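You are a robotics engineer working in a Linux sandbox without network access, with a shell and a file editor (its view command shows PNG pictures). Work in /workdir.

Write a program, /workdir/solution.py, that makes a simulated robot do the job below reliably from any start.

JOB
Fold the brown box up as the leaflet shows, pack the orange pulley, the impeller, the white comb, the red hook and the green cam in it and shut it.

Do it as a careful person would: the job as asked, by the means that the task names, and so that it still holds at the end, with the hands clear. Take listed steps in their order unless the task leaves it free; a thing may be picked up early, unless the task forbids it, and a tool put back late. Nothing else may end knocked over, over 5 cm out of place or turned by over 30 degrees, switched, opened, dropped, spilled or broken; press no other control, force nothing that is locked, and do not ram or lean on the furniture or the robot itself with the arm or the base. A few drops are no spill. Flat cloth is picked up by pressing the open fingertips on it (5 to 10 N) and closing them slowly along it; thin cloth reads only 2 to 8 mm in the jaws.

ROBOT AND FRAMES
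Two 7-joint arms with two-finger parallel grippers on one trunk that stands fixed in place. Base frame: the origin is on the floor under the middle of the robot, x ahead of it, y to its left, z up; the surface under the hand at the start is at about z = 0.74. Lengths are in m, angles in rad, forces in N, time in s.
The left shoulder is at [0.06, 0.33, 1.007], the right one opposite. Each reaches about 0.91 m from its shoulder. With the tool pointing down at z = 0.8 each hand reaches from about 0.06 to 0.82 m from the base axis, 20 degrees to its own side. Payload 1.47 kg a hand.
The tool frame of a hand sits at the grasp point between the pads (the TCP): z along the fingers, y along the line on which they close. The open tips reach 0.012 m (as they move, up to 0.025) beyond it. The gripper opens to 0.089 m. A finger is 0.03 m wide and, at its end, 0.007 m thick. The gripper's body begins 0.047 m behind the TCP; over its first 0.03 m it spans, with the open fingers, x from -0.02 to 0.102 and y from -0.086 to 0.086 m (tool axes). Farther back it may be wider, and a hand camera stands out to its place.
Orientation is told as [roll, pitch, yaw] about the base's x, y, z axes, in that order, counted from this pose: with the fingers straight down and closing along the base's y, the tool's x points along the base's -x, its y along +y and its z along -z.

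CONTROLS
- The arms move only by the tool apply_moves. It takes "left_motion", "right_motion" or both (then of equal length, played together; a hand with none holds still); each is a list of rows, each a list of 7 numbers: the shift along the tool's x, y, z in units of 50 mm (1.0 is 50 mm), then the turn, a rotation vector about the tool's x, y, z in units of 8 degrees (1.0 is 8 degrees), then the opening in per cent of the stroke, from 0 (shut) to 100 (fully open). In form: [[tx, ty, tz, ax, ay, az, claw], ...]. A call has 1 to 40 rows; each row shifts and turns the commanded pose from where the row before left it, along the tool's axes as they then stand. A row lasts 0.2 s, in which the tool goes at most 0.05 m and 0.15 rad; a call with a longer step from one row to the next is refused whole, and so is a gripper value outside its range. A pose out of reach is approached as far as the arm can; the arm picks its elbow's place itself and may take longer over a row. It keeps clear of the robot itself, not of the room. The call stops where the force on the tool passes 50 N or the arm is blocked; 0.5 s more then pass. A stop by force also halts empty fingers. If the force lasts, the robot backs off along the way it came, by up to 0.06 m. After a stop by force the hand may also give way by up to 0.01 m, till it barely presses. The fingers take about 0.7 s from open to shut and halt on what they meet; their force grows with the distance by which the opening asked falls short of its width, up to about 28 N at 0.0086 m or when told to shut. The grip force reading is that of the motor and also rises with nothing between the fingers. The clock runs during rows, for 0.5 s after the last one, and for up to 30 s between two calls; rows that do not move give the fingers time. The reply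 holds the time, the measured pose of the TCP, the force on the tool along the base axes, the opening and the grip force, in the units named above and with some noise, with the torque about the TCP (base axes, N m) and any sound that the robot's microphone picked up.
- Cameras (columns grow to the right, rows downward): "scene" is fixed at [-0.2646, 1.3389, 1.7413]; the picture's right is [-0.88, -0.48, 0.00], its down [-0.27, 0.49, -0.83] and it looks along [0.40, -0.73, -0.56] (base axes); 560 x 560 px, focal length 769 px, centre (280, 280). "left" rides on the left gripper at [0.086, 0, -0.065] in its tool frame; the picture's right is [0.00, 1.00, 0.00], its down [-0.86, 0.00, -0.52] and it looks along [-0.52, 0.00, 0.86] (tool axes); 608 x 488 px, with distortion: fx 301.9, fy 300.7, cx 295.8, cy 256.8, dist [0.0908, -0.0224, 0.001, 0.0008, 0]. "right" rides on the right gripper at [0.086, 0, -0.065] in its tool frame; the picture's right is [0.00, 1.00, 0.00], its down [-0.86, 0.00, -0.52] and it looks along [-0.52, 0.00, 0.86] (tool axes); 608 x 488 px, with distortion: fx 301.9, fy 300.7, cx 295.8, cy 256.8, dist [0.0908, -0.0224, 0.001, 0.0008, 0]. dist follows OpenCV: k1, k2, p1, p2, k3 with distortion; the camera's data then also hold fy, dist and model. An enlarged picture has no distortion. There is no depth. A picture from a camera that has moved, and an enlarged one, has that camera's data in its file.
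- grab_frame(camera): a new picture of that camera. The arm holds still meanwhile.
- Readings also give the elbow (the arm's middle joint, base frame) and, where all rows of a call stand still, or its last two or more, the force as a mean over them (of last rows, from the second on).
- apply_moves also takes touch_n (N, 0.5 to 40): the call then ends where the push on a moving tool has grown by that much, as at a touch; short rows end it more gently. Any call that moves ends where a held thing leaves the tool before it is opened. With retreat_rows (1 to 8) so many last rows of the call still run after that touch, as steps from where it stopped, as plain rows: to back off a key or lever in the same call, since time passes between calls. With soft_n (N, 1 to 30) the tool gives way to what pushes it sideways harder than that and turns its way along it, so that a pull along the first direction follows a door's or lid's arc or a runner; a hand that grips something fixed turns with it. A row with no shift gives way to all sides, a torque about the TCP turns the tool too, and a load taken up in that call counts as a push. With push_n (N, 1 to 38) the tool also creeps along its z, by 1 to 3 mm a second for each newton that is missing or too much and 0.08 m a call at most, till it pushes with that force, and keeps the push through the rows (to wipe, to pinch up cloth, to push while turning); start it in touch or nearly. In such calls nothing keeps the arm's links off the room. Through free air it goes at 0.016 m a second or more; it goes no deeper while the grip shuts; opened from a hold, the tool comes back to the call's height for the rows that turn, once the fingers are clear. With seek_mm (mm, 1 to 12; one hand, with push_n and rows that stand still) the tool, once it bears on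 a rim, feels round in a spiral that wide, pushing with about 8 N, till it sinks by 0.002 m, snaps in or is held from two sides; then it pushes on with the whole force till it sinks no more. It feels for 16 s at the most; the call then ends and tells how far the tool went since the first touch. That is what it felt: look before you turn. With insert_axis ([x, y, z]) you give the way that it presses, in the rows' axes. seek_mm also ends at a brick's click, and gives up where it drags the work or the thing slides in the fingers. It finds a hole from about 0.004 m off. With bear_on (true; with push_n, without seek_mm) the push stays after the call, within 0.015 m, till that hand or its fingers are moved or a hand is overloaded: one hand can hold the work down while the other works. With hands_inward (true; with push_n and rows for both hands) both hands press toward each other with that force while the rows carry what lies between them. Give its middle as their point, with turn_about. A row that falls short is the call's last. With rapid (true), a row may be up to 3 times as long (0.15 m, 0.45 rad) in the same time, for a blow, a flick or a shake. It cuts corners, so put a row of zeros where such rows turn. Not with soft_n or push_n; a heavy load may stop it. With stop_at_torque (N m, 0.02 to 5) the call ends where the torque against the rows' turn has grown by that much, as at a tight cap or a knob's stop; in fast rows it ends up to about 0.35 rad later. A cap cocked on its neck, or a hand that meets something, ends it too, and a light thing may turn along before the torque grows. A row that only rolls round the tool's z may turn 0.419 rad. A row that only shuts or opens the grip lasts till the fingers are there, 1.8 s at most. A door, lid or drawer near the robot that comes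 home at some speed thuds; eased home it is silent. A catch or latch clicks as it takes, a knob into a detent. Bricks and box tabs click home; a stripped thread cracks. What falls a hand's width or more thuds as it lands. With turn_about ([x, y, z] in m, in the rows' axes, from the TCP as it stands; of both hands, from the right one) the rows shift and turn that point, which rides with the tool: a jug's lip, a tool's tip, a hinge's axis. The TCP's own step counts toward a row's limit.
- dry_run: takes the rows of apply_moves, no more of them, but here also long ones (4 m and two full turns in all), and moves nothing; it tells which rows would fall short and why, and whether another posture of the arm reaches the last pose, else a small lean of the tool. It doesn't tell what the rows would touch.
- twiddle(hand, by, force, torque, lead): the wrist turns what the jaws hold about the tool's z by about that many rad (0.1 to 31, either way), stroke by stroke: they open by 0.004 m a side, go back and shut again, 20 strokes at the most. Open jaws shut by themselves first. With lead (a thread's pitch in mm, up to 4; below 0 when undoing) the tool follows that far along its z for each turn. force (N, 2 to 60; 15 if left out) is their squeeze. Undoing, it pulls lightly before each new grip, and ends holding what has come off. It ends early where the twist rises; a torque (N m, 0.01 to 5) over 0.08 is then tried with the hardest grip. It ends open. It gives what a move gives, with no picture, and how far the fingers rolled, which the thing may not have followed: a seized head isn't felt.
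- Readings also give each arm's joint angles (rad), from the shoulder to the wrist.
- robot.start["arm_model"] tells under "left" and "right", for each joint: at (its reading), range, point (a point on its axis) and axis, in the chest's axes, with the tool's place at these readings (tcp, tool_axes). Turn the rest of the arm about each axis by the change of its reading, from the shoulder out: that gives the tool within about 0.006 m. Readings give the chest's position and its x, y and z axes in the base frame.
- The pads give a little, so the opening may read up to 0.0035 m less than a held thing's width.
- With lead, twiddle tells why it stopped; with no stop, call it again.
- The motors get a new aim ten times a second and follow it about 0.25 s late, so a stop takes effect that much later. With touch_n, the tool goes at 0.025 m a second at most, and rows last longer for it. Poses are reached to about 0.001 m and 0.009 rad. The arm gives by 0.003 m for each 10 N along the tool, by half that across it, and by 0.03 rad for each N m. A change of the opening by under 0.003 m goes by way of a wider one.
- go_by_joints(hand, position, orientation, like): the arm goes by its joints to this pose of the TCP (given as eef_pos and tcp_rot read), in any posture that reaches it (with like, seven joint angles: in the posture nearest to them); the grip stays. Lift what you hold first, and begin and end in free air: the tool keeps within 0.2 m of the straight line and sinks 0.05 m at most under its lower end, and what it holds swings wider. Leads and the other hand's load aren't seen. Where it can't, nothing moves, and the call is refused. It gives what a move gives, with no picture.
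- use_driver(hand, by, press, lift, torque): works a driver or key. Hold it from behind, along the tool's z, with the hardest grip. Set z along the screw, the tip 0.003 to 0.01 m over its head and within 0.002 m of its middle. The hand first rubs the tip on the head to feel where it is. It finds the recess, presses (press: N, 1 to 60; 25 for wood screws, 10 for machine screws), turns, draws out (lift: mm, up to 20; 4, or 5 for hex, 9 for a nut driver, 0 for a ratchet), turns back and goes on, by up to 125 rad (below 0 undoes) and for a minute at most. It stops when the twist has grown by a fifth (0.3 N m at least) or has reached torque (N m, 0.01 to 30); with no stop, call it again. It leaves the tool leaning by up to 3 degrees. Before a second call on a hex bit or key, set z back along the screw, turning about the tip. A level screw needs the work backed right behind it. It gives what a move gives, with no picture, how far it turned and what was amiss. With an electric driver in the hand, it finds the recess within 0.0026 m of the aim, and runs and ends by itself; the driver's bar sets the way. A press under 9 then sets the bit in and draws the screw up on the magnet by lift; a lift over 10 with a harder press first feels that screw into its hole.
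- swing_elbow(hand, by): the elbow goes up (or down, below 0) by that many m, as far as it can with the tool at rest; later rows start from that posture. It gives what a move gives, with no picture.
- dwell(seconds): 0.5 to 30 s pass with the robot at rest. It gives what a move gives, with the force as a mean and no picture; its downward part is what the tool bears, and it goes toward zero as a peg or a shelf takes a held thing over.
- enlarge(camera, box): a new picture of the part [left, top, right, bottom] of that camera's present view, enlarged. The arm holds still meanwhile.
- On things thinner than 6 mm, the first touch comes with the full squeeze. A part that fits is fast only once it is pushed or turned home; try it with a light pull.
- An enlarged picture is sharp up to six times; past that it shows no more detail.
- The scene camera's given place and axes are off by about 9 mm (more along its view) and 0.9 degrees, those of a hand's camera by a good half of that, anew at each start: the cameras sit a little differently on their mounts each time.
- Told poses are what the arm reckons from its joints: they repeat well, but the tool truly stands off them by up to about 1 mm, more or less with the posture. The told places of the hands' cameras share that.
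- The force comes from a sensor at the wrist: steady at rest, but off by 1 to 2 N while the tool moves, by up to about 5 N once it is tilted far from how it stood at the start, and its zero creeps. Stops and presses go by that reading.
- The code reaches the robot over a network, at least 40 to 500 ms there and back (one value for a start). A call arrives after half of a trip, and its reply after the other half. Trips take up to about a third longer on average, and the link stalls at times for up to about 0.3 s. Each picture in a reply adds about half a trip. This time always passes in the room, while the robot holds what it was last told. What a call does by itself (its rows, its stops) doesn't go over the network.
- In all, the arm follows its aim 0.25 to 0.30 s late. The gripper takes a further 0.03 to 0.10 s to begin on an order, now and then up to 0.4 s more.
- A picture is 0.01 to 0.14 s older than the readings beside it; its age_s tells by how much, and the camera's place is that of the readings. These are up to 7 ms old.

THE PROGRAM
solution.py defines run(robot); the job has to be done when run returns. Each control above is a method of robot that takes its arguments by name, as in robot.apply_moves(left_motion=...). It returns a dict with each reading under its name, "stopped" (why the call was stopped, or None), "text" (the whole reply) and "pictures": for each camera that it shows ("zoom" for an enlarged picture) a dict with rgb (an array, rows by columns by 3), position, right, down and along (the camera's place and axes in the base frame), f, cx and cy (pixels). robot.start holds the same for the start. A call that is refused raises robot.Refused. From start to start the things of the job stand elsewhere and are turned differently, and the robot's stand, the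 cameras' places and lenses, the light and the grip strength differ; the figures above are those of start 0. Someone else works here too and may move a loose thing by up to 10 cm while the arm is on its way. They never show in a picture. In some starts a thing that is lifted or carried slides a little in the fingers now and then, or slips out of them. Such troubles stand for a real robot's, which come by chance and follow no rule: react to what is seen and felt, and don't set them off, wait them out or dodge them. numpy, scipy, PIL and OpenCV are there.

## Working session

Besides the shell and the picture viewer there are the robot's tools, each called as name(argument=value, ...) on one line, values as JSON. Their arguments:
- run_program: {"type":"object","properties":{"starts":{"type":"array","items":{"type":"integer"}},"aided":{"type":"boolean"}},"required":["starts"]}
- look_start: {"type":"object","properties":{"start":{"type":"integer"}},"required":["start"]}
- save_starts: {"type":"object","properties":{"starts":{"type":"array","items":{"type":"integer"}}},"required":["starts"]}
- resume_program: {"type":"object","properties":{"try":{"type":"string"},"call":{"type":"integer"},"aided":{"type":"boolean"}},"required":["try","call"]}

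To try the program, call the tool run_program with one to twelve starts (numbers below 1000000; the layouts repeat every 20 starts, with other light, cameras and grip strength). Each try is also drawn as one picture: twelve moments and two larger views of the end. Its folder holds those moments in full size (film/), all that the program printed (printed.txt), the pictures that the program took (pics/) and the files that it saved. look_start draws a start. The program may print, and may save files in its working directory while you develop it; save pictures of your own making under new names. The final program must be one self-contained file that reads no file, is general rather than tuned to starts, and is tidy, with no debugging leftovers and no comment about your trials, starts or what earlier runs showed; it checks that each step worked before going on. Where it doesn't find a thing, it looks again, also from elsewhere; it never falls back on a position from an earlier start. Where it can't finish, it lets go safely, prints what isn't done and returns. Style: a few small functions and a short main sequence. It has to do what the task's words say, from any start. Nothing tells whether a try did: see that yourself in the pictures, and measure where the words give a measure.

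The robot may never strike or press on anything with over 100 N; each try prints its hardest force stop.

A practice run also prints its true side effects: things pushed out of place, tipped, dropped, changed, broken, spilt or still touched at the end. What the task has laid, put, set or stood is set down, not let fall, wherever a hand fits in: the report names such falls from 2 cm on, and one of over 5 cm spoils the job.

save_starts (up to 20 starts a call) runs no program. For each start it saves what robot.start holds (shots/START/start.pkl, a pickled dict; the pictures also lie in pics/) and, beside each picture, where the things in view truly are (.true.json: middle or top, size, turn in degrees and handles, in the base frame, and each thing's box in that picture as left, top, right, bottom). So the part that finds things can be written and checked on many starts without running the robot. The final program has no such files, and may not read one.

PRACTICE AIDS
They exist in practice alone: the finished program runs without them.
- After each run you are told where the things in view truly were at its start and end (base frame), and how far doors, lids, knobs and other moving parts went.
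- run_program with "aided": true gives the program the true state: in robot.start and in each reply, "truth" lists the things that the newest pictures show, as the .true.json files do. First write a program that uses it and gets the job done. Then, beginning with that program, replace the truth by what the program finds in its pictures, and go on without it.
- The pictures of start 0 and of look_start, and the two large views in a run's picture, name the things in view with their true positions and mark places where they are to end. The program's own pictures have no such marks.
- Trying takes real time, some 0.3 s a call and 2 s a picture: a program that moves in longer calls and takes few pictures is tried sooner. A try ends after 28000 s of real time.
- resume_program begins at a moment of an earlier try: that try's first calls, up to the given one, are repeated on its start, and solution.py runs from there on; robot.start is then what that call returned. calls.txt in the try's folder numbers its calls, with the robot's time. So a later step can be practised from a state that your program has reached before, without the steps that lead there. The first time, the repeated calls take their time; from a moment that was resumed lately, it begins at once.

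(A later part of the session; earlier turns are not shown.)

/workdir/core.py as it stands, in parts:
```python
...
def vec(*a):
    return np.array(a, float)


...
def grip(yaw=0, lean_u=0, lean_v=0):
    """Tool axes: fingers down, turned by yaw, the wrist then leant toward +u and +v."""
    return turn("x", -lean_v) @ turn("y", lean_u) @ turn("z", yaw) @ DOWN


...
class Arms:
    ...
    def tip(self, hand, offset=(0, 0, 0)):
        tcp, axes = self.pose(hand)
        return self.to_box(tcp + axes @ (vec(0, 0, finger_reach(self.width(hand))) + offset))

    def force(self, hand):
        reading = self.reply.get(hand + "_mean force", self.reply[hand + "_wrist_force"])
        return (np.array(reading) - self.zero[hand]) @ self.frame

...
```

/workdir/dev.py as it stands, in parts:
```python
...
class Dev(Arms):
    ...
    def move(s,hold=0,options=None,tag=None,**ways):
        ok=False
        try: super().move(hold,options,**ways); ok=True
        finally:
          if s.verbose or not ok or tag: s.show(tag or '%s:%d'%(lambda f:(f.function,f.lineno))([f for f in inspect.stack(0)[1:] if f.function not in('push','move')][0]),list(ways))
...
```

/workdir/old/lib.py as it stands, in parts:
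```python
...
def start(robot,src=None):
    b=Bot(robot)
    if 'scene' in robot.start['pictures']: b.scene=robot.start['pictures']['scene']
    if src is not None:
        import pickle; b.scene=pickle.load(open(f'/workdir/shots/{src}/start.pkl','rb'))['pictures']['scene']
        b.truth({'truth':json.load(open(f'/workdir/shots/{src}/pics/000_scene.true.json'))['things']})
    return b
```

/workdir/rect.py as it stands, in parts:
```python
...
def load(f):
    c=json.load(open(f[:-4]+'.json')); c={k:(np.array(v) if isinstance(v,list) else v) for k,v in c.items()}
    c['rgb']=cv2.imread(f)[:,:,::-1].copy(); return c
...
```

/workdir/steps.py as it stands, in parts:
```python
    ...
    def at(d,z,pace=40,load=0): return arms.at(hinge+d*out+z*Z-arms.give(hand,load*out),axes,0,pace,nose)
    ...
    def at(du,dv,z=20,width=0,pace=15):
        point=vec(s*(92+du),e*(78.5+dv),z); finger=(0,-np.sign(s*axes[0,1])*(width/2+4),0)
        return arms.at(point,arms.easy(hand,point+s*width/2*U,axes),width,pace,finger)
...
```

run_program(starts=[10], aided=true)

```text
start 10: the program ran to its end; ended at 102 s after 62 calls; force stops 1, the hardest at 50 N; side effects: none; picture: runs/023_start10/film.png
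truly, at the start (base frame, m): brown box middle [0.4, 0.18, 0.741], turned 1.0 degrees; orange pulley middle [0.331, -0.085, 0.748], turned 23.0 degrees; brown box inside top [0.4, 0.182, 0.743], turned 1.0 degrees; impeller middle [0.444, -0.093, 0.748], turned 101.0 degrees; white comb middle [0.584, 0.038, 0.748], turned -97.0 degrees; red hook middle [0.455, -0.177, 0.748], turned 105.0 degrees; green cam middle [0.368, -0.194, 0.748], turned -44.0 degrees; brown box right side middle [0.513, 0.182, 0.741], turned to -0.0 degrees (shut 90.0, open 0.0); brown box right back ear middle [0.511, 0.29, 0.741], turned to 0.0 degrees (shut 90.0, open 0.0); brown box back wall middle [0.398, 0.288, 0.741], turned to -0.0 degrees (shut 90.0, open 0.0); yellow plug middle [0.434, -0.276, 0.745], turned -90.0 degrees; brown box right front ear middle [0.516, 0.075, 0.741], turned to -0.0 degrees (shut 90.0, open 0.0); brown box right lid wing middle [0.498, 0.397, 0.741], turned to 0.0 degrees (shut 90.0, open 0.0); brown box front wall middle [0.403, 0.072, 0.741], turned to -0.0 degrees (shut 90.0, open 0.0); yellow plug middle [0.434, -0.324, 0.745], turned -90.0 degrees; brown box lid middle [0.396, 0.391, 0.741], turned to 0.0 degrees (shut 90.0, open 0.0)
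truly, at the end (base frame, m): brown box middle [0.41, 0.177, 0.742], turned 1.0 degrees; orange pulley middle [0.331, -0.085, 0.748], turned 23.0 degrees; brown box inside top [0.41, 0.179, 0.743], turned 1.0 degrees; impeller middle [0.444, -0.093, 0.748], turned 101.0 degrees; white comb middle [0.584, 0.038, 0.748], turned -97.0 degrees; red hook middle [0.455, -0.177, 0.748], turned 105.0 degrees; green cam middle [0.368, -0.194, 0.748], turned -44.0 degrees; brown box lid middle [0.407, 0.388, 0.741], turned to 0.0 degrees (shut 90.0, open 0.0); brown box lid flap middle [0.405, 0.487, 0.742], turned to 0.2 degrees (shut 90.0, open 0.0); brown box left lid wing middle [0.304, 0.39, 0.742], turned to 0.0 degrees (shut 90.0, open 0.0); brown box right lid wing middle [0.509, 0.393, 0.742], turned to 0.7 degrees (shut 90.0, open 0.0); brown box inner wall middle [0.413, 0.01, 0.742], turned to 0.2 degrees (shut 90.0, open 0.0); brown box back wall middle [0.408, 0.285, 0.742], turned to -0.0 degrees (shut 90.0, open 0.0); yellow plug middle [0.434, -0.276, 0.745], turned -90.0 degrees; brown box wall top middle [0.413, 0.039, 0.742], turned to -0.2 degrees (shut 90.0, open 0.0); brown box left back ear middle [0.295, 0.283, 0.742], turned to 0.2 degrees (shut 90.0, open 0.0)
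truly, parts that move: brown box right side turns from 90 (shut) to 0 (open) degrees: -0 at the start, -0 to 0.2 on the way, 0.1 at the end; brown box right back ear turns from 90 (shut) to 0 (open) degrees: 0 at the start, 0 to 0.2 on the way, 0.2 at the end; brown box back wall turns from 90 (shut) to 0 (open) degrees: -0 at the start, -0.2 to 0.2 on the way, -0 at the end; brown box right front ear turns from 90 (shut) to 0 (open) degrees: -0 at the start, -0 to 0.1 on the way, 0.1 at the end; brown box right lid wing turns from 90 (shut) to 0 (open) degrees: 0 at the start, 0 to 0.7 on the way, 0.7 at the end; brown box front wall turns from 90 (shut) to 0 (open) degrees: -0 at the start, -0 to 0.2 on the way, 0 at the end; brown box lid turns from 90 (shut) to 0 (open) degrees: 0 at the start, -0.2 to 0.2 on the way, 0 at the end; brown box left side turns from 90 (shut) to 0 (open) degrees: -0 at the start, -0.1 to 0.3 on the way, 0 at the end
[5.3] run:12 L(4.2 44.1 3.0) e(0 0 0) F(-11 4 28) stopped in row 3 (left hand): the force on the tool passed its limit at 50 N (the readings are from after the stop); the commanded pose is now the measured one
```

```bash
cd /workdir; cat > kin.py <<'E'
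import pickle,numpy as np
from scipy.spatial.transform import Rotation
M=pickle.load(open('/workdir/shots/10/start.pkl','rb'))['arm_model']
def chain(h,q):
    m=M[h]; R=np.eye(3); t=np.zeros(3); P=[];A=[]
    for p,a,d in zip(np.array(m['point']),np.array(m['axis']),np.array(q)-m['at']):
        P.append(R@p+t); A.append(R@a); r=Rotation.from_rotvec(a*d).as_matrix(); t=t+R@(p-r@p); R=R@r
    return np.array(P)+[0,0,1.007],np.array(A),R@m['tcp']+t+[0,0,1.007],R@np.array(m['tool_axes']).T
E
python3 - <<'E'
from kin import *
from scipy.optimize import nnls
np.set_printoptions(precision=2,suppress=True,linewidth=200)
log=pickle.load(open('runs/023_start10/log.pkl','rb')); X=[];Y=[]
for r in log:
    P,A,tcp,R=chain(r['h'],r['q']); J=np.cross(A,r['tip']/1000-P); Jt=np.cross(A,tcp-P)
    X.append(np.c_[(Jt*(J@r['F'])[:,None]).T,r['F']/1000]*1000); Y.append(r['e'])
X=np.array(X);Y=np.array(Y)
c,_=nnls(X.reshape(-1,8),Y.ravel()); print(c*1000,np.std(X@c-Y,0))
G=np.array([[1,1,0,0,0,0,0,0],[0,0,1,1,1,0,0,0],[0,0,0,0,0,1,1,0]]).T
for G in (G,np.array([[1,1,1,1,0,0,0,0],[0,0,0,0,1,1,1,0]]).T,np.array([[1,1,1,1,1,1,1,0]]).T):
    d,_=nnls((X@G).reshape(-1,G.shape[1]),Y.ravel()); print(d*1000,np.std(X@G@d-Y,0))
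for r,x in list(zip(log,X))[::3]: print(r['h'],r['F'],r['e'],x@c,r['de']*57.3)
E
```

```text
[     0.59      1.13      1.58      0.67      0.        0.65 127045.27    203.32] [1.18 0.78 0.97]
[1.9  0.68 4.73] [2.18 1.44 1.89]
[1.36 2.7 ] [2.27 1.46 1.56]
[1.42] [2.21 1.54 1.68]
left [-7.29  3.87 20.59] [ 0.89 -0.19  5.68] [-0.95  0.67  4.66] [ 0.   -0.   -0.08]
left [-5.41 -2.96 25.73] [ 0.32 -3.59  6.25] [-1.21 -4.26  7.24] [-0.61 -0.41 -0.31]
left [-5.82  4.1  15.83] [ 0.23 -0.16  6.01] [-0.07 -0.03  5.28] [-0.01 -0.   -0.2 ]
left [ 2.89  3.79 12.66] [5.47 1.59 6.11] [3.53 1.13 5.33] [ 0.   -0.69 -0.03]
left [-5.08  2.18 12.39] [-0.8  -1.06  5.78] [-0.55 -1.52  5.26] [ 0.12 -0.23 -0.03]
left [-3.07  2.27 14.77] [ 1.9  -1.81  8.18] [ 0.83 -1.61  6.79] [ 0.23 -0.17  0.15]
left [-8.26 -3.58 36.05] [ 0.24 -3.17 10.34] [ 2.31 -2.3  11.71] [ 0.11 -0.28 -0.33]
right [-1.31 -2.95 11.42] [0.87 1.06 6.31] [0.99 1.18 5.87] [ 0.59 -0.28  0.09]
right [2.08 2.9  8.45] [3.22 3.11 6.41] [2.51 2.93 5.95] [ 1.   -0.56 -0.08]
right [-4.22 -1.98 13.22] [-0.17  2.22  6.08] [-0.04  1.02  5.04] [ 0.4  -0.11  0.32]
right [-4.31 -4.7  17.71] [0.73 1.07 8.38] [ 1.14 -0.18  6.69] [ 0.29 -0.11  0.09]
right [-2.12 -4.08 10.71] [ 2.41 -0.71  6.85] [1.94 0.28 7.39] [ 0.39 -0.22 -0.2 ]
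right [-4.01 -5.04 14.91] [0.49 0.53 5.98] [-0.25  0.06  4.95] [-0.17  0.11 -0.6 ]
right [2.92 2.33 9.62] [3.64 4.18 6.18] [2.77 2.32 4.79] [ 0.4  -0.28 -0.6 ]
```

```bash
cd /workdir; cat > solution.py <<'E'
import sys; sys.path.insert(0,'/workdir')
from dev import *
from steps import *
def run(robot):
    a=Dev(robot); a.verbose=False; h='left'; ax=grip(); p=vec(0,45,0)
    def go(*w,hold=0):
        try: a.move(hold,left=list(w))
        except Snag: pass
        print(a.reply['t'],a.tip(h).round(1),a.force(h).round(0),a.reply['left_joint angles'],a.reply['left_elbow'])
    go(a.at(p+70*Z,ax),a.at(p+10*Z,ax)); go(a.at(p+10*Z,ax)); go(a.at(p+10*Z,ax))
    for z in (7,4,2,0,-2,-4): go(a.at(p+z*Z,ax))
    for k in range(3):
        go(a.at(p+10*Z,ax,0,4)); go(a.at(p-3*Z,ax,0,4),hold=2)
    go(a.at(p+70*Z,ax)); go(a.at(p+10*Z,ax));go(a.at(p-3*Z,ax,0,4),hold=2)
E
```

```text
(no output)
```

run_program(starts=[10])

```text
start 10: the program ran to its end; ended at 27 s after 18 calls; force stops 0; side effects: none; picture: runs/024_start10/film.png
truly, at the start (base frame, m): brown box middle [0.4, 0.18, 0.741], turned 1.0 degrees; orange pulley middle [0.331, -0.085, 0.748], turned 23.0 degrees; brown box inside top [0.4, 0.182, 0.743], turned 1.0 degrees; impeller middle [0.444, -0.093, 0.748], turned 101.0 degrees; white comb middle [0.584, 0.038, 0.748], turned -97.0 degrees; red hook middle [0.455, -0.177, 0.748], turned 105.0 degrees; green cam middle [0.368, -0.194, 0.748], turned -44.0 degrees; brown box right side middle [0.513, 0.182, 0.741], turned to -0.0 degrees (shut 90.0, open 0.0); brown box right back ear middle [0.511, 0.29, 0.741], turned to 0.0 degrees (shut 90.0, open 0.0); brown box back wall middle [0.398, 0.288, 0.741], turned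 to -0.0 degrees (shut 90.0, open 0.0); yellow plug middle [0.434, -0.276, 0.745], turned -90.0 degrees; brown box right front ear middle [0.516, 0.075, 0.741], turned to -0.0 degrees (shut 90.0, open 0.0); brown box right lid wing middle [0.498, 0.397, 0.741], turned to 0.0 degrees (shut 90.0, open 0.0); brown box front wall middle [0.403, 0.072, 0.741], turned to -0.0 degrees (shut 90.0, open 0.0); yellow plug middle [0.434, -0.324, 0.745], turned -90.0 degrees; brown box lid middle [0.396, 0.391, 0.741], turned to 0.0 degrees (shut 90.0, open 0.0)
truly, at the end (base frame, m): brown box middle [0.4, 0.18, 0.741], turned 1.0 degrees; orange pulley middle [0.331, -0.085, 0.748], turned 23.0 degrees; brown box inside top [0.4, 0.182, 0.743], turned 1.0 degrees; impeller middle [0.444, -0.093, 0.748], turned 101.0 degrees; white comb middle [0.584, 0.038, 0.748], turned -97.0 degrees; red hook middle [0.455, -0.177, 0.748], turned 105.0 degrees; green cam middle [0.368, -0.194, 0.748], turned -44.0 degrees; brown box left front ear middle [0.29, 0.07, 0.741], turned to -0.0 degrees (shut 90.0, open 0.0); yellow plug middle [0.434, -0.276, 0.745], turned -90.0 degrees; yellow plug middle [0.434, -0.324, 0.745], turned -90.0 degrees; brown box left side middle [0.287, 0.177, 0.741], turned to -0.0 degrees (shut 90.0, open 0.0); yellow lead middle [0.324, -0.3, 0.743]; red plug middle [0.434, -0.391, 0.745], turned -90.0 degrees; red lead middle [0.325, -0.415, 0.743]; red plug middle [0.434, -0.439, 0.745], turned -90.0 degrees; brown box inner wall middle [0.404, 0.012, 0.741], turned to -0.0 degrees (shut 90.0, open 0.0)
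truly, parts that move: brown box right side turns from 90 (shut) to 0 (open) degrees: -0 at the start, -0 to -0 on the way, -0 at the end; brown box right back ear turns from 90 (shut) to 0 (open) degrees: 0 at the start, 0 to 0 on the way, 0 at the end; brown box back wall turns from 90 (shut) to 0 (open) degrees: -0 at the start, -0 to -0 on the way, -0 at the end; brown box right front ear turns from 90 (shut) to 0 (open) degrees: -0 at the start, -0 to -0 on the way, -0 at the end; brown box right lid wing turns from 90 (shut) to 0 (open) degrees: 0 at the start, 0 to 0 on the way, 0 at the end; brown box front wall turns from 90 (shut) to 0 (open) degrees: -0 at the start, -0 to -0 on the way, -0 at the end; brown box lid turns from 90 (shut) to 0 (open) degrees: 0 at the start, 0 to 0 on the way, 0 at the end; brown box left front ear turns from 90 (shut) to 0 (open) degrees: -0 at the start, -0 to -0 on the way, -0 at the end
4.0 [-0.5 45.3 10. ] [ 0. -0.  0.] [1.894, -0.152, -0.126, 2.88, -0.049, 0.415, -1.325] [0.0642, 0.321, 1.3052]
5.0 [-0.2 45.1 10. ] [0. 0. 0.] [1.894, -0.15, -0.126, 2.88, -0.049, 0.414, -1.325] [0.0639, 0.3209, 1.3039]
5.9 [-0.2 45.  10. ] [0. 0. 0.] [1.894, -0.15, -0.126, 2.88, -0.049, 0.415, -1.325] [0.0639, 0.3209, 1.3039]
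6.8 [ 0.  45.   7.3] [-0. -0.  0.] [1.894, -0.136, -0.126, 2.88, -0.045, 0.401, -1.326] [0.063, 0.3168, 1.3039]
8.8 [-0.2 44.9  4.1] [-0.  0. -0.] [2.784, -0.236, -1.129, 2.859, -0.518, 0.44, -0.995] [0.12, 0.3019, 1.2968]
9.7 [-0.2 45.   3.9] [-0.  0.  0.] [2.784, -0.234, -1.129, 2.859, -0.518, 0.44, -0.995] [0.12, 0.3019, 1.2968]
10.6 [-0.2 44.9  4. ] [-0.  0. -0.] [2.784, -0.234, -1.129, 2.859, -0.518, 0.44, -0.995] [0.12, 0.3019, 1.2968]
11.5 [-0.2 44.9  4. ] [-0.  0.  0.] [2.784, -0.234, -1.129, 2.859, -0.518, 0.44, -0.995] [0.12, 0.3019, 1.2968]
12.5 [-0.2 44.9  4. ] [0. 0. 0.] [2.784, -0.234, -1.129, 2.859, -0.518, 0.44, -0.995] [0.12, 0.3019, 1.2968]
14.0 [-0.6 44.6 18.3] [ 0. -0.  0.] [2.709, -0.318, -1.056, 2.85, -0.572, 0.525, -0.955] [0.14, 0.3173, 1.2929]
15.9 [-0.3 44.7  5.4] [-0.  0. -0.] [2.77, -0.239, -1.114, 2.857, -0.517, 0.447, -0.997] [0.1208, 0.303, 1.2969]
17.5 [-0.5 44.4 18.7] [ 0.  0. -0.] [2.702, -0.316, -1.047, 2.85, -0.565, 0.525, -0.96] [0.139, 0.3169, 1.2941]
19.4 [ 0.1 44.8  5. ] [ 0. -0. -0.] [2.763, -0.234, -1.107, 2.859, -0.508, 0.443, -1.002] [0.1189, 0.3032, 1.2969]
20.9 [-0.2 44.9 18.3] [ 0.  0. -0.] [2.693, -0.312, -1.04, 2.852, -0.56, 0.524, -0.963] [0.138, 0.3169, 1.294]
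22.9 [-0.1 44.6  5.5] [-0.  0. -0.] [2.754, -0.234, -1.096, 2.859, -0.503, 0.443, -1.007] [0.1191, 0.303, 1.298]
24.0 [ 0.4 44.6 77.8] [ 0. -0.  0.] [2.573, -0.579, -0.864, 2.801, -0.595, 0.836, -0.915] [0.1931, 0.3668, 1.271]
25.1 [-0.6 44.9 18.6] [-0.  0.  0.] [2.712, -0.321, -1.059, 2.848, -0.574, 0.534, -0.951] [0.1409, 0.317, 1.293]
27.1 [ 0.2 45.2  5. ] [-0. -0. -0.] [2.773, -0.239, -1.119, 2.859, -0.522, 0.445, -0.995] [0.121, 0.303, 1.2971]
```

```bash
cd /workdir && ls && cat core.py
```

```text
__pycache__
core.py
dev.py
geo.py
kin.py
mont.py
old
pics
rect.py
runs
shots
solution.py
start0
steps.py
top.py
import numpy as np
from collections import namedtuple
from scipy.spatial.transform import Rotation

DOWN = np.diag([-1.0, 1.0, -1.0])
STROKE = 88.9
HANDS = ("left", "right")
SHOULDER = {"left": (60, 330, 1007), "right": (60, -330, 1007)}
U, V, Z = np.eye(3)
Stop = namedtuple("Stop", "tcp axes width pace")


def vec(*a):
    return np.array(a, float)


def turn(axis, degrees):
    return Rotation.from_euler(axis, degrees, degrees=True).as_matrix()


def polar(degrees):
    return np.cos(np.radians(degrees)), np.sin(np.radians(degrees))


def grip(yaw=0, lean_u=0, lean_v=0):
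    """Tool axes: fingers down, turned by yaw, the wrist then leant toward +u and +v."""
    return turn("x", -lean_v) @ turn("y", lean_u) @ turn("z", yaw) @ DOWN


def finger_reach(width):
    """How far the finger tips stand beyond the TCP at this opening."""
    return np.sqrt(55 ** 2 - (width / 2 - 9) ** 2) - 30.04


class Snag(Exception):
    """A step didn't go as it should."""


class Arms:
    """Both hands, moved by way points that are given in mm in the frame of the box."""

    def __init__(self, robot):
        self.robot, self.reply = robot, robot.start
        self.origin, self.frame = vec(0, 0, 740), np.eye(3)
        self.aim, self.zero = {}, {h: np.zeros(3) for h in HANDS}
        for hand in HANDS:
            self.aim[hand] = Stop(*self.pose(hand), self.width(hand), 0)

    def set_frame(self, x, y, yaw):
        self.origin[:2], self.frame = (x, y), turn("z", yaw)

    def to_base(self, point):
        return self.origin + np.asarray(point, float) @ self.frame.T

    def to_box(self, point):
        return (np.asarray(point, float) - self.origin) @ self.frame

    def pose(self, hand):
        axes = Rotation.from_euler("xyz", self.reply[hand + "_tcp_rot"]).as_matrix() @ DOWN
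        return 1000 * np.array(self.reply[hand + "_eef_pos"]), axes

    def width(self, hand):
        return 1000 * self.reply[hand + "_width"]

    def tip(self, hand, offset=(0, 0, 0)):
        tcp, axes = self.pose(hand)
        return self.to_box(tcp + axes @ (vec(0, 0, finger_reach(self.width(hand))) + offset))

    def force(self, hand):
        reading = self.reply.get(hand + "_mean force", self.reply[hand + "_wrist_force"])
        return (np.array(reading) - self.zero[hand]) @ self.frame

    def settle(self, hand):
        """With the hand in free air: take its pose as its aim and its force reading as zero."""
        self.zero[hand] = self.zero[hand] + self.frame @ self.force(hand)
        self.resync(hand)

    def resync(self, hand):
        self.aim[hand] = Stop(*self.pose(hand), self.aim[hand].width, 0)

    def at(self, point, axes, width=0, pace=40, offset=(0, 0, 0)):
        """Way point that puts the middle of the tips, or a point offset from it, at this point."""
        axes = self.frame @ axes
        return Stop(self.to_base(point) - axes @ (vec(0, 0, finger_reach(width)) + offset), axes, width, pace)

    def easy(self, hand, point, axes):
        """The tool axes, leant as far as needed to keep the wrist well within the arm's reach."""
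        arm = np.asarray(point) - 271 * axes[:, 2] - self.to_box(SHOULDER[hand])
        span = np.linalg.norm(arm)
        tilt = (np.clip(span, 285, 670) - span) / 271
        return Rotation.from_rotvec(tilt * np.cross(Z, arm) / span).as_matrix() @ axes

    def by(self, hand, shift=(0, 0, 0), width=None, pace=40):
        """Way point at this shift from the hand's present aim."""
        aim = self.aim[hand]
        return Stop(aim.tcp + self.frame @ shift, aim.axes, aim.width if width is None else width, pace)

    def move(self, hold=0, options=None, **ways):
        """Runs the hands' way points together; says whether all of them were reached."""
        steps = self.interpolate(ways, hold)
        for first in range(0, len(next(iter(steps.values()))), 40):
            rows = {}
            for hand, stops in steps.items():
                part = stops[first:first + 40]
                rows[hand + "_motion"] = [row(a, b) for a, b in zip([self.aim[hand]] + part, part)]
                self.aim[hand] = part[-1]
            self.reply = self.robot.apply_moves(**rows, **(options or {}))
            if self.reply["stopped"] or "out of reach" in self.reply["text"]:
                for hand in HANDS if self.reply["stopped"] else ways:
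                    self.resync(hand)
                raise Snag("a move was cut short")

    def interpolate(self, ways, hold):
        steps = {hand: [self.aim[hand]] for hand in ways}
        for stops in zip(*ways.values()):
            legs = [(steps[h][-1], s, Rotation.from_matrix(steps[h][-1].axes.T @ s.axes).as_rotvec())
                    for h, s in zip(ways, stops)]
            count = max(max(np.linalg.norm(b.tcp - a.tcp) / b.pace, np.linalg.norm(spin) / 0.14) for a, b, spin in legs)
            count = max(1, int(np.ceil(count - 1e-6)))
            for hand, (a, b, spin) in zip(ways, legs):
                steps[hand] += [Stop(a.tcp + t * (b.tcp - a.tcp), a.axes @ Rotation.from_rotvec(t * spin).as_matrix(),
                                     a.width + t * (b.width - a.width), 0) for t in np.arange(1, count + 1) / count]
        return {hand: stops[1:] + stops[-1:] * hold for hand, stops in steps.items()}

    def give(self, hand, force):
        """How far the arm yields when the work pushes on the tool with this force."""
        away = self.to_box(self.aim[hand].tcp) - self.to_box(SHOULDER[hand])
        away = vec(*away[:2], 0) / np.linalg.norm(away[:2])
        return 0.56 * force + 0.26 * (force[2] * away + force @ away * Z)

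    def bear(self, hand, force):
        """Shifts the aim of a hand that is in touch until the work pushes back with this force."""
        for _ in range(2):
            miss = self.force(hand) - force
            if np.linalg.norm(miss) < 4:
                break
            self.move(1, **{hand: [self.by(hand, self.give(hand, miss), pace=4)]})

    def roll(self, hand, degrees):
        """Turns a hand about its own axis, anticlockwise as seen from above."""
        count = int(np.ceil(abs(degrees) / 23))
        aim = self.aim[hand]
        rows = [[0, 0, 0, 0, 0, -degrees / count / 8, min(100, 100 * aim.width / STROKE)]] * count
        self.reply = self.robot.apply_moves(**{hand + "_motion": rows})
        self.aim[hand] = aim._replace(axes=aim.axes @ turn("z", -degrees))


def row(a, b):
    spin = Rotation.from_matrix(a.axes.T @ b.axes).as_rotvec(degrees=True)
    return [*(a.axes.T @ (b.tcp - a.tcp) / 50).tolist(), *(spin / 8).tolist(), float(np.clip(100 * b.width / STROKE, 0, 100))]
```

```bash
cd /workdir && cat dev.py steps.py solution.py kin.py rect.py
```

```text
import sys,json,pickle,inspect
from core import *
np.set_printoptions(precision=3,suppress=True,linewidth=200)
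class Dev(Arms):
    verbose=True
    def __init__(s,robot,src=None,frame=None):
        super().__init__(robot); s.T={}
        if src is None: s.scene=robot.start['pictures']['scene']; s.take(robot.start,True)
        else:
            s.scene=pickle.load(open(f'/workdir/shots/{src}/start.pkl','rb'))['pictures']['scene']
            s.take({'truth':json.load(open(f'/workdir/shots/{src}/pics/000_scene.true.json'))['things']},True)
        if frame is not None: s.set_frame(*frame)
    def take(s,r,set=False):
        T={t['name']:t for t in r.get('truth',[])}; s.T.update(T); b=T.get('brown box')
        if set and b: s.set_frame(b['centre'][0]*1000,b['centre'][1]*1000,b['yaw'])
        return T
    def move(s,hold=0,options=None,tag=None,**ways):
        ok=False
        try: super().move(hold,options,**ways); ok=True
        finally:
          if s.verbose or not ok or tag: s.show(tag or '%s:%d'%(lambda f:(f.function,f.lineno))([f for f in inspect.stack(0)[1:] if f.function not in('push','move')][0]),list(ways))
    def show(s,tag,hs=HANDS):
        r=s.reply; o=f"[{r['t']}] {tag}"; f=lambda v,n=0:'('+' '.join(f'{x:.{n}f}' for x in v)+')'
        for h in hs:
            o+=f" {h[0].upper()}{f(s.tip(h),1)} e{f((s.pose(h)[0]-s.aim[h].tcp)@s.frame)} F{f(s.force(h))}"+(f" w{s.width(h):.1f}" if s.width(h)>0.2 else '')
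        extra=[l for l in r['text'].split('\n') if l and not l.startswith(('stops so far','left_','right_','chest','t:','left joints','right joints'))]
        print(o,*[e[:200] for e in extra])
    def look(s,tag='',cam='scene',half=220,mid=(0,40,20),set=False):
        if cam=='scene':
            c=s.scene; d=s.to_base(mid)/1000-c['position']; z=d@c['along']; x=c['f']*(d@c['right'])/z+c['cx']; y=c['f']*(d@c['down'])/z+c['cy']; k=c['f']*half/1000/z
            r=s.robot.enlarge(camera='scene',box=[int(max(0,x-k)),int(max(0,y-k)),int(min(560,x+k)),int(min(560,y+k))])
        else: r=s.robot.grab_frame(camera=cam)
        T=s.take(r); b=T.get('brown box')
        short=lambda n:''.join(w[0] for w in n.split()[2:]) if n.count(' ')>3 else n[10:]
        print('   LOOK',tag,(s.to_box(np.array(b['centre'])*1000).round(0).tolist(),b['yaw'],b['tilt']) if b else '',{short(n):round(t['now']) for n,t in sorted(T.items()) if 'now' in t and abs(t['now'])>1.4})
        if set: s.take(r,True); print('   frame',s.origin,b and b['yaw'])
        return r
from core import *
def hold_down(arms,hand,point,axes,width=0,brace=(0,0,0)):
    force=25*Z+brace
    arms.move(**{hand:[arms.at(point+85*Z,axes,width),arms.at(point+12*Z,axes,width)]}); arms.settle(hand)
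    arms.move(1,**{hand:[arms.at(point+3*Z,axes,width,4),arms.at(point+3*Z-arms.give(hand,force),axes,width,4)]})
    arms.bear(hand,force)
def let_up(arms,hand,height=90):
    tip=arms.tip(hand); axes=arms.frame.T@arms.aim[hand].axes; width=arms.aim[hand].width; width+=8*(width>0)
    arms.move(**{hand:[arms.by(hand,4*Z,width),arms.at(tip+3*Z,axes,width,5),arms.at(tip+height*Z,axes,width)]})
def lift_edge(arms,hand,hinge,out,length,axes,newtons,rise):
    nose=(-15*np.sign(axes[:,0]@out),4*np.sign(-axes[2,1]),0)
    def at(d,z,pace=40,load=0): return arms.at(hinge+d*out+z*Z-arms.give(hand,load*out),axes,0,pace,nose)
    arms.move(**{hand:[at(length+7,85),at(length+7,6)]}); arms.settle(hand)
    arms.move(1,**{hand:[at(length+7,-0.7,3),at(length,-0.7,3),at(length,-0.7,2.5,newtons)]})
    arms.bear(hand,newtons*out+2*Z)
    edge=(arms.tip(hand,nose)-hinge)@out
    way=[arms.by(hand,z*Z-(length-np.sqrt(length**2-z*z))*out,pace=4) for z in np.linspace(0,rise,5)[1:]]
    if length>100:
        for w in [arms.by(hand,z*Z,pace=3) for z in(2,4,7)]+way: arms.move(**{hand:[w]})
    else: arms.move(**{hand:way})
    arms.move(**{hand:[at(edge+8,rise,8),at(edge+8,1,15)]})
    return lambda d,*more: at(d+edge-length,*more)
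def fold_side(arms,s,top=148):
    out=s*U; hand,holder=HANDS[::s]
    hold_down(arms,holder,-45*out,grip(90-90*s,0,-25*s),0,-4*out)
    at=lift_edge(arms,hand,86.5*out,out,53,grip(90+90*s,0,15*s),13,28)
    way=[at(53,1,5,10)]+[at(53*c,53*n-10,6,10) for c,n in map(polar,range(20,56,7))]
    arms.move(1,**{hand:way+[at(42*c+1.5*n,42*n-1.5*c,10,6) for c,n in map(polar,np.linspace(70,top,8))]})
    arms.move(**{hand:[at(-15,50,15),at(10,90,20)]})
    let_up(arms,holder); arms.look(set=True)
def ear(arms,hand,s,e,axes):
    def at(du,dv,z=20,width=0,pace=15):
        point=vec(s*(92+du),e*(78.5+dv),z); finger=(0,-np.sign(s*axes[0,1])*(width/2+4),0)
        return arms.at(point,arms.easy(hand,point+s*width/2*U,axes),width,pace,finger)
    arms.move(**{hand:[at(42,38,90,pace=40),at(42,38,pace=25),at(42,38),at(-10,38),at(-32,25),at(-34,25,20,76,8),at(-42,20,20,76),at(-42,-10,20,76),at(-40,-35,20,76)]})
    arms.move(1,**{hand:[at(-17,-35,20,10,5)]})
    arms.move(**{hand:[at(-84,-35,20,76,8),at(-66,-35,20,76,6),at(-66,-35,90,76,30)]})
def ears(arms,hand,holder,e):
    axes=grip(180+90*e,0,8*e); hold_axes=grip(180-90*e,0,-10*e); spot=vec(0,-70 if e>0 else 45,0)
    arms.move(**{hand:[arms.at((0,e*130,100),axes)],holder:[arms.at(spot+100*Z,hold_axes,50)]})
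    hold_down(arms,holder,spot,hold_axes,50)
    for s in (-1,1): ear(arms,hand,s,e,axes)
    arms.look()
def front_wall(arms):
    axes=grip(90)
    at=lift_edge(arms,'right',-81.5*V,-V,110,axes,11,45); arms.look()
    way=[at(110,8,5,8)]+[at(110*c,110*n-14,8,8) for c,n in map(polar,range(16,56,7))]
    arms.move(1,right=way+[at(95*c+1.5*n,1.5+95*n-1.5*c,10) for c,n in map(polar,np.linspace(60,95,5))]); arms.look()
import sys; sys.path.insert(0,'/workdir')
from dev import *
from steps import *
def run(robot):
    a=Dev(robot); a.verbose=False; h='left'; ax=grip(); p=vec(0,45,0)
    def go(*w,hold=0):
        try: a.move(hold,left=list(w))
        except Snag: pass
        print(a.reply['t'],a.tip(h).round(1),a.force(h).round(0),a.reply['left_joint angles'],a.reply['left_elbow'])
    go(a.at(p+70*Z,ax),a.at(p+10*Z,ax)); go(a.at(p+10*Z,ax)); go(a.at(p+10*Z,ax))
    for z in (7,4,2,0,-2,-4): go(a.at(p+z*Z,ax))
    for k in range(3):
        go(a.at(p+10*Z,ax,0,4)); go(a.at(p-3*Z,ax,0,4),hold=2)
    go(a.at(p+70*Z,ax)); go(a.at(p+10*Z,ax));go(a.at(p-3*Z,ax,0,4),hold=2)
import pickle,numpy as np
from scipy.spatial.transform import Rotation
M=pickle.load(open('/workdir/shots/10/start.pkl','rb'))['arm_model']
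def chain(h,q):
    m=M[h]; R=np.eye(3); t=np.zeros(3); P=[];A=[]
    for p,a,d in zip(np.array(m['point']),np.array(m['axis']),np.array(q)-m['at']):
        P.append(R@p+t); A.append(R@a); r=Rotation.from_rotvec(a*d).as_matrix(); t=t+R@(p-r@p); R=R@r
    return np.array(P)+[0,0,1.007],np.array(A),R@m['tcp']+t+[0,0,1.007],R@np.array(m['tool_axes']).T
import json,numpy as np,cv2
def load(f):
    c=json.load(open(f[:-4]+'.json')); c={k:(np.array(v) if isinstance(v,list) else v) for k,v in c.items()}
    c['rgb']=cv2.imread(f)[:,:,::-1].copy(); return c
def project(c,P):
    d=P-c['position']; z=d@c['along']; x=d@c['right']/z; y=d@c['down']/z
    if 'dist' in c:
        k1,k2,p1,p2,k3=c['dist']; r=x*x+y*y; g=1+k1*r+k2*r*r+k3*r**3
        x,y=x*g+2*p1*x*y+p2*(r+2*x*x), y*g+p1*(r+2*y*y)+2*p2*x*y
    return np.stack([c['f']*x+c['cx'],c.get('fy',c['f'])*y+c['cy']],-1)
if __name__=='__main__':
    cen=np.array([0.484,0.125,0.743]); y=np.radians(2); U=np.array([np.cos(y),np.sin(y),0]); V=np.array([-np.sin(y),np.cos(y),0])
    s=0.0003
    vs=np.arange(-0.21,0.35,s); us=np.arange(-0.15,0.02,s)
    P=cen+us[:,None,None]*U+vs[None,:,None]*V
    out=np.zeros(P.shape,np.uint8)
    for f,(a,b) in zip(['003','007','010'],[(-1,-0.03),(-0.03,0.15),(0.15,1)]):
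        c=load(f'runs/003_start12/pics/{f}_zoom.png'); m=project(c,P).astype(np.float32)
        im=cv2.remap(c['rgb'],m[...,0]-.5,m[...,1]-.5,cv2.INTER_CUBIC); k=(vs>=a)&(vs<b); out[:,k]=im[:,k]
    for v in range(-200,350,10):
        x=int(round((v/1000+0.21)/s)); cv2.line(out,(x,0),(x,out.shape[0] if v%50==0 else 10),(255,255,0),1)
        if v%50==0: cv2.putText(out,str(v),(x+2,22),0,0.5,(255,255,255))
    for u in range(-150,20,10):
        x=int(round((u/1000+0.15)/s)); cv2.line(out,(0,x),(out.shape[1] if u%50==0 else 10,x),(255,255,0),1)
    cv2.imwrite('pics/a.png',out[:,:,::-1])
```

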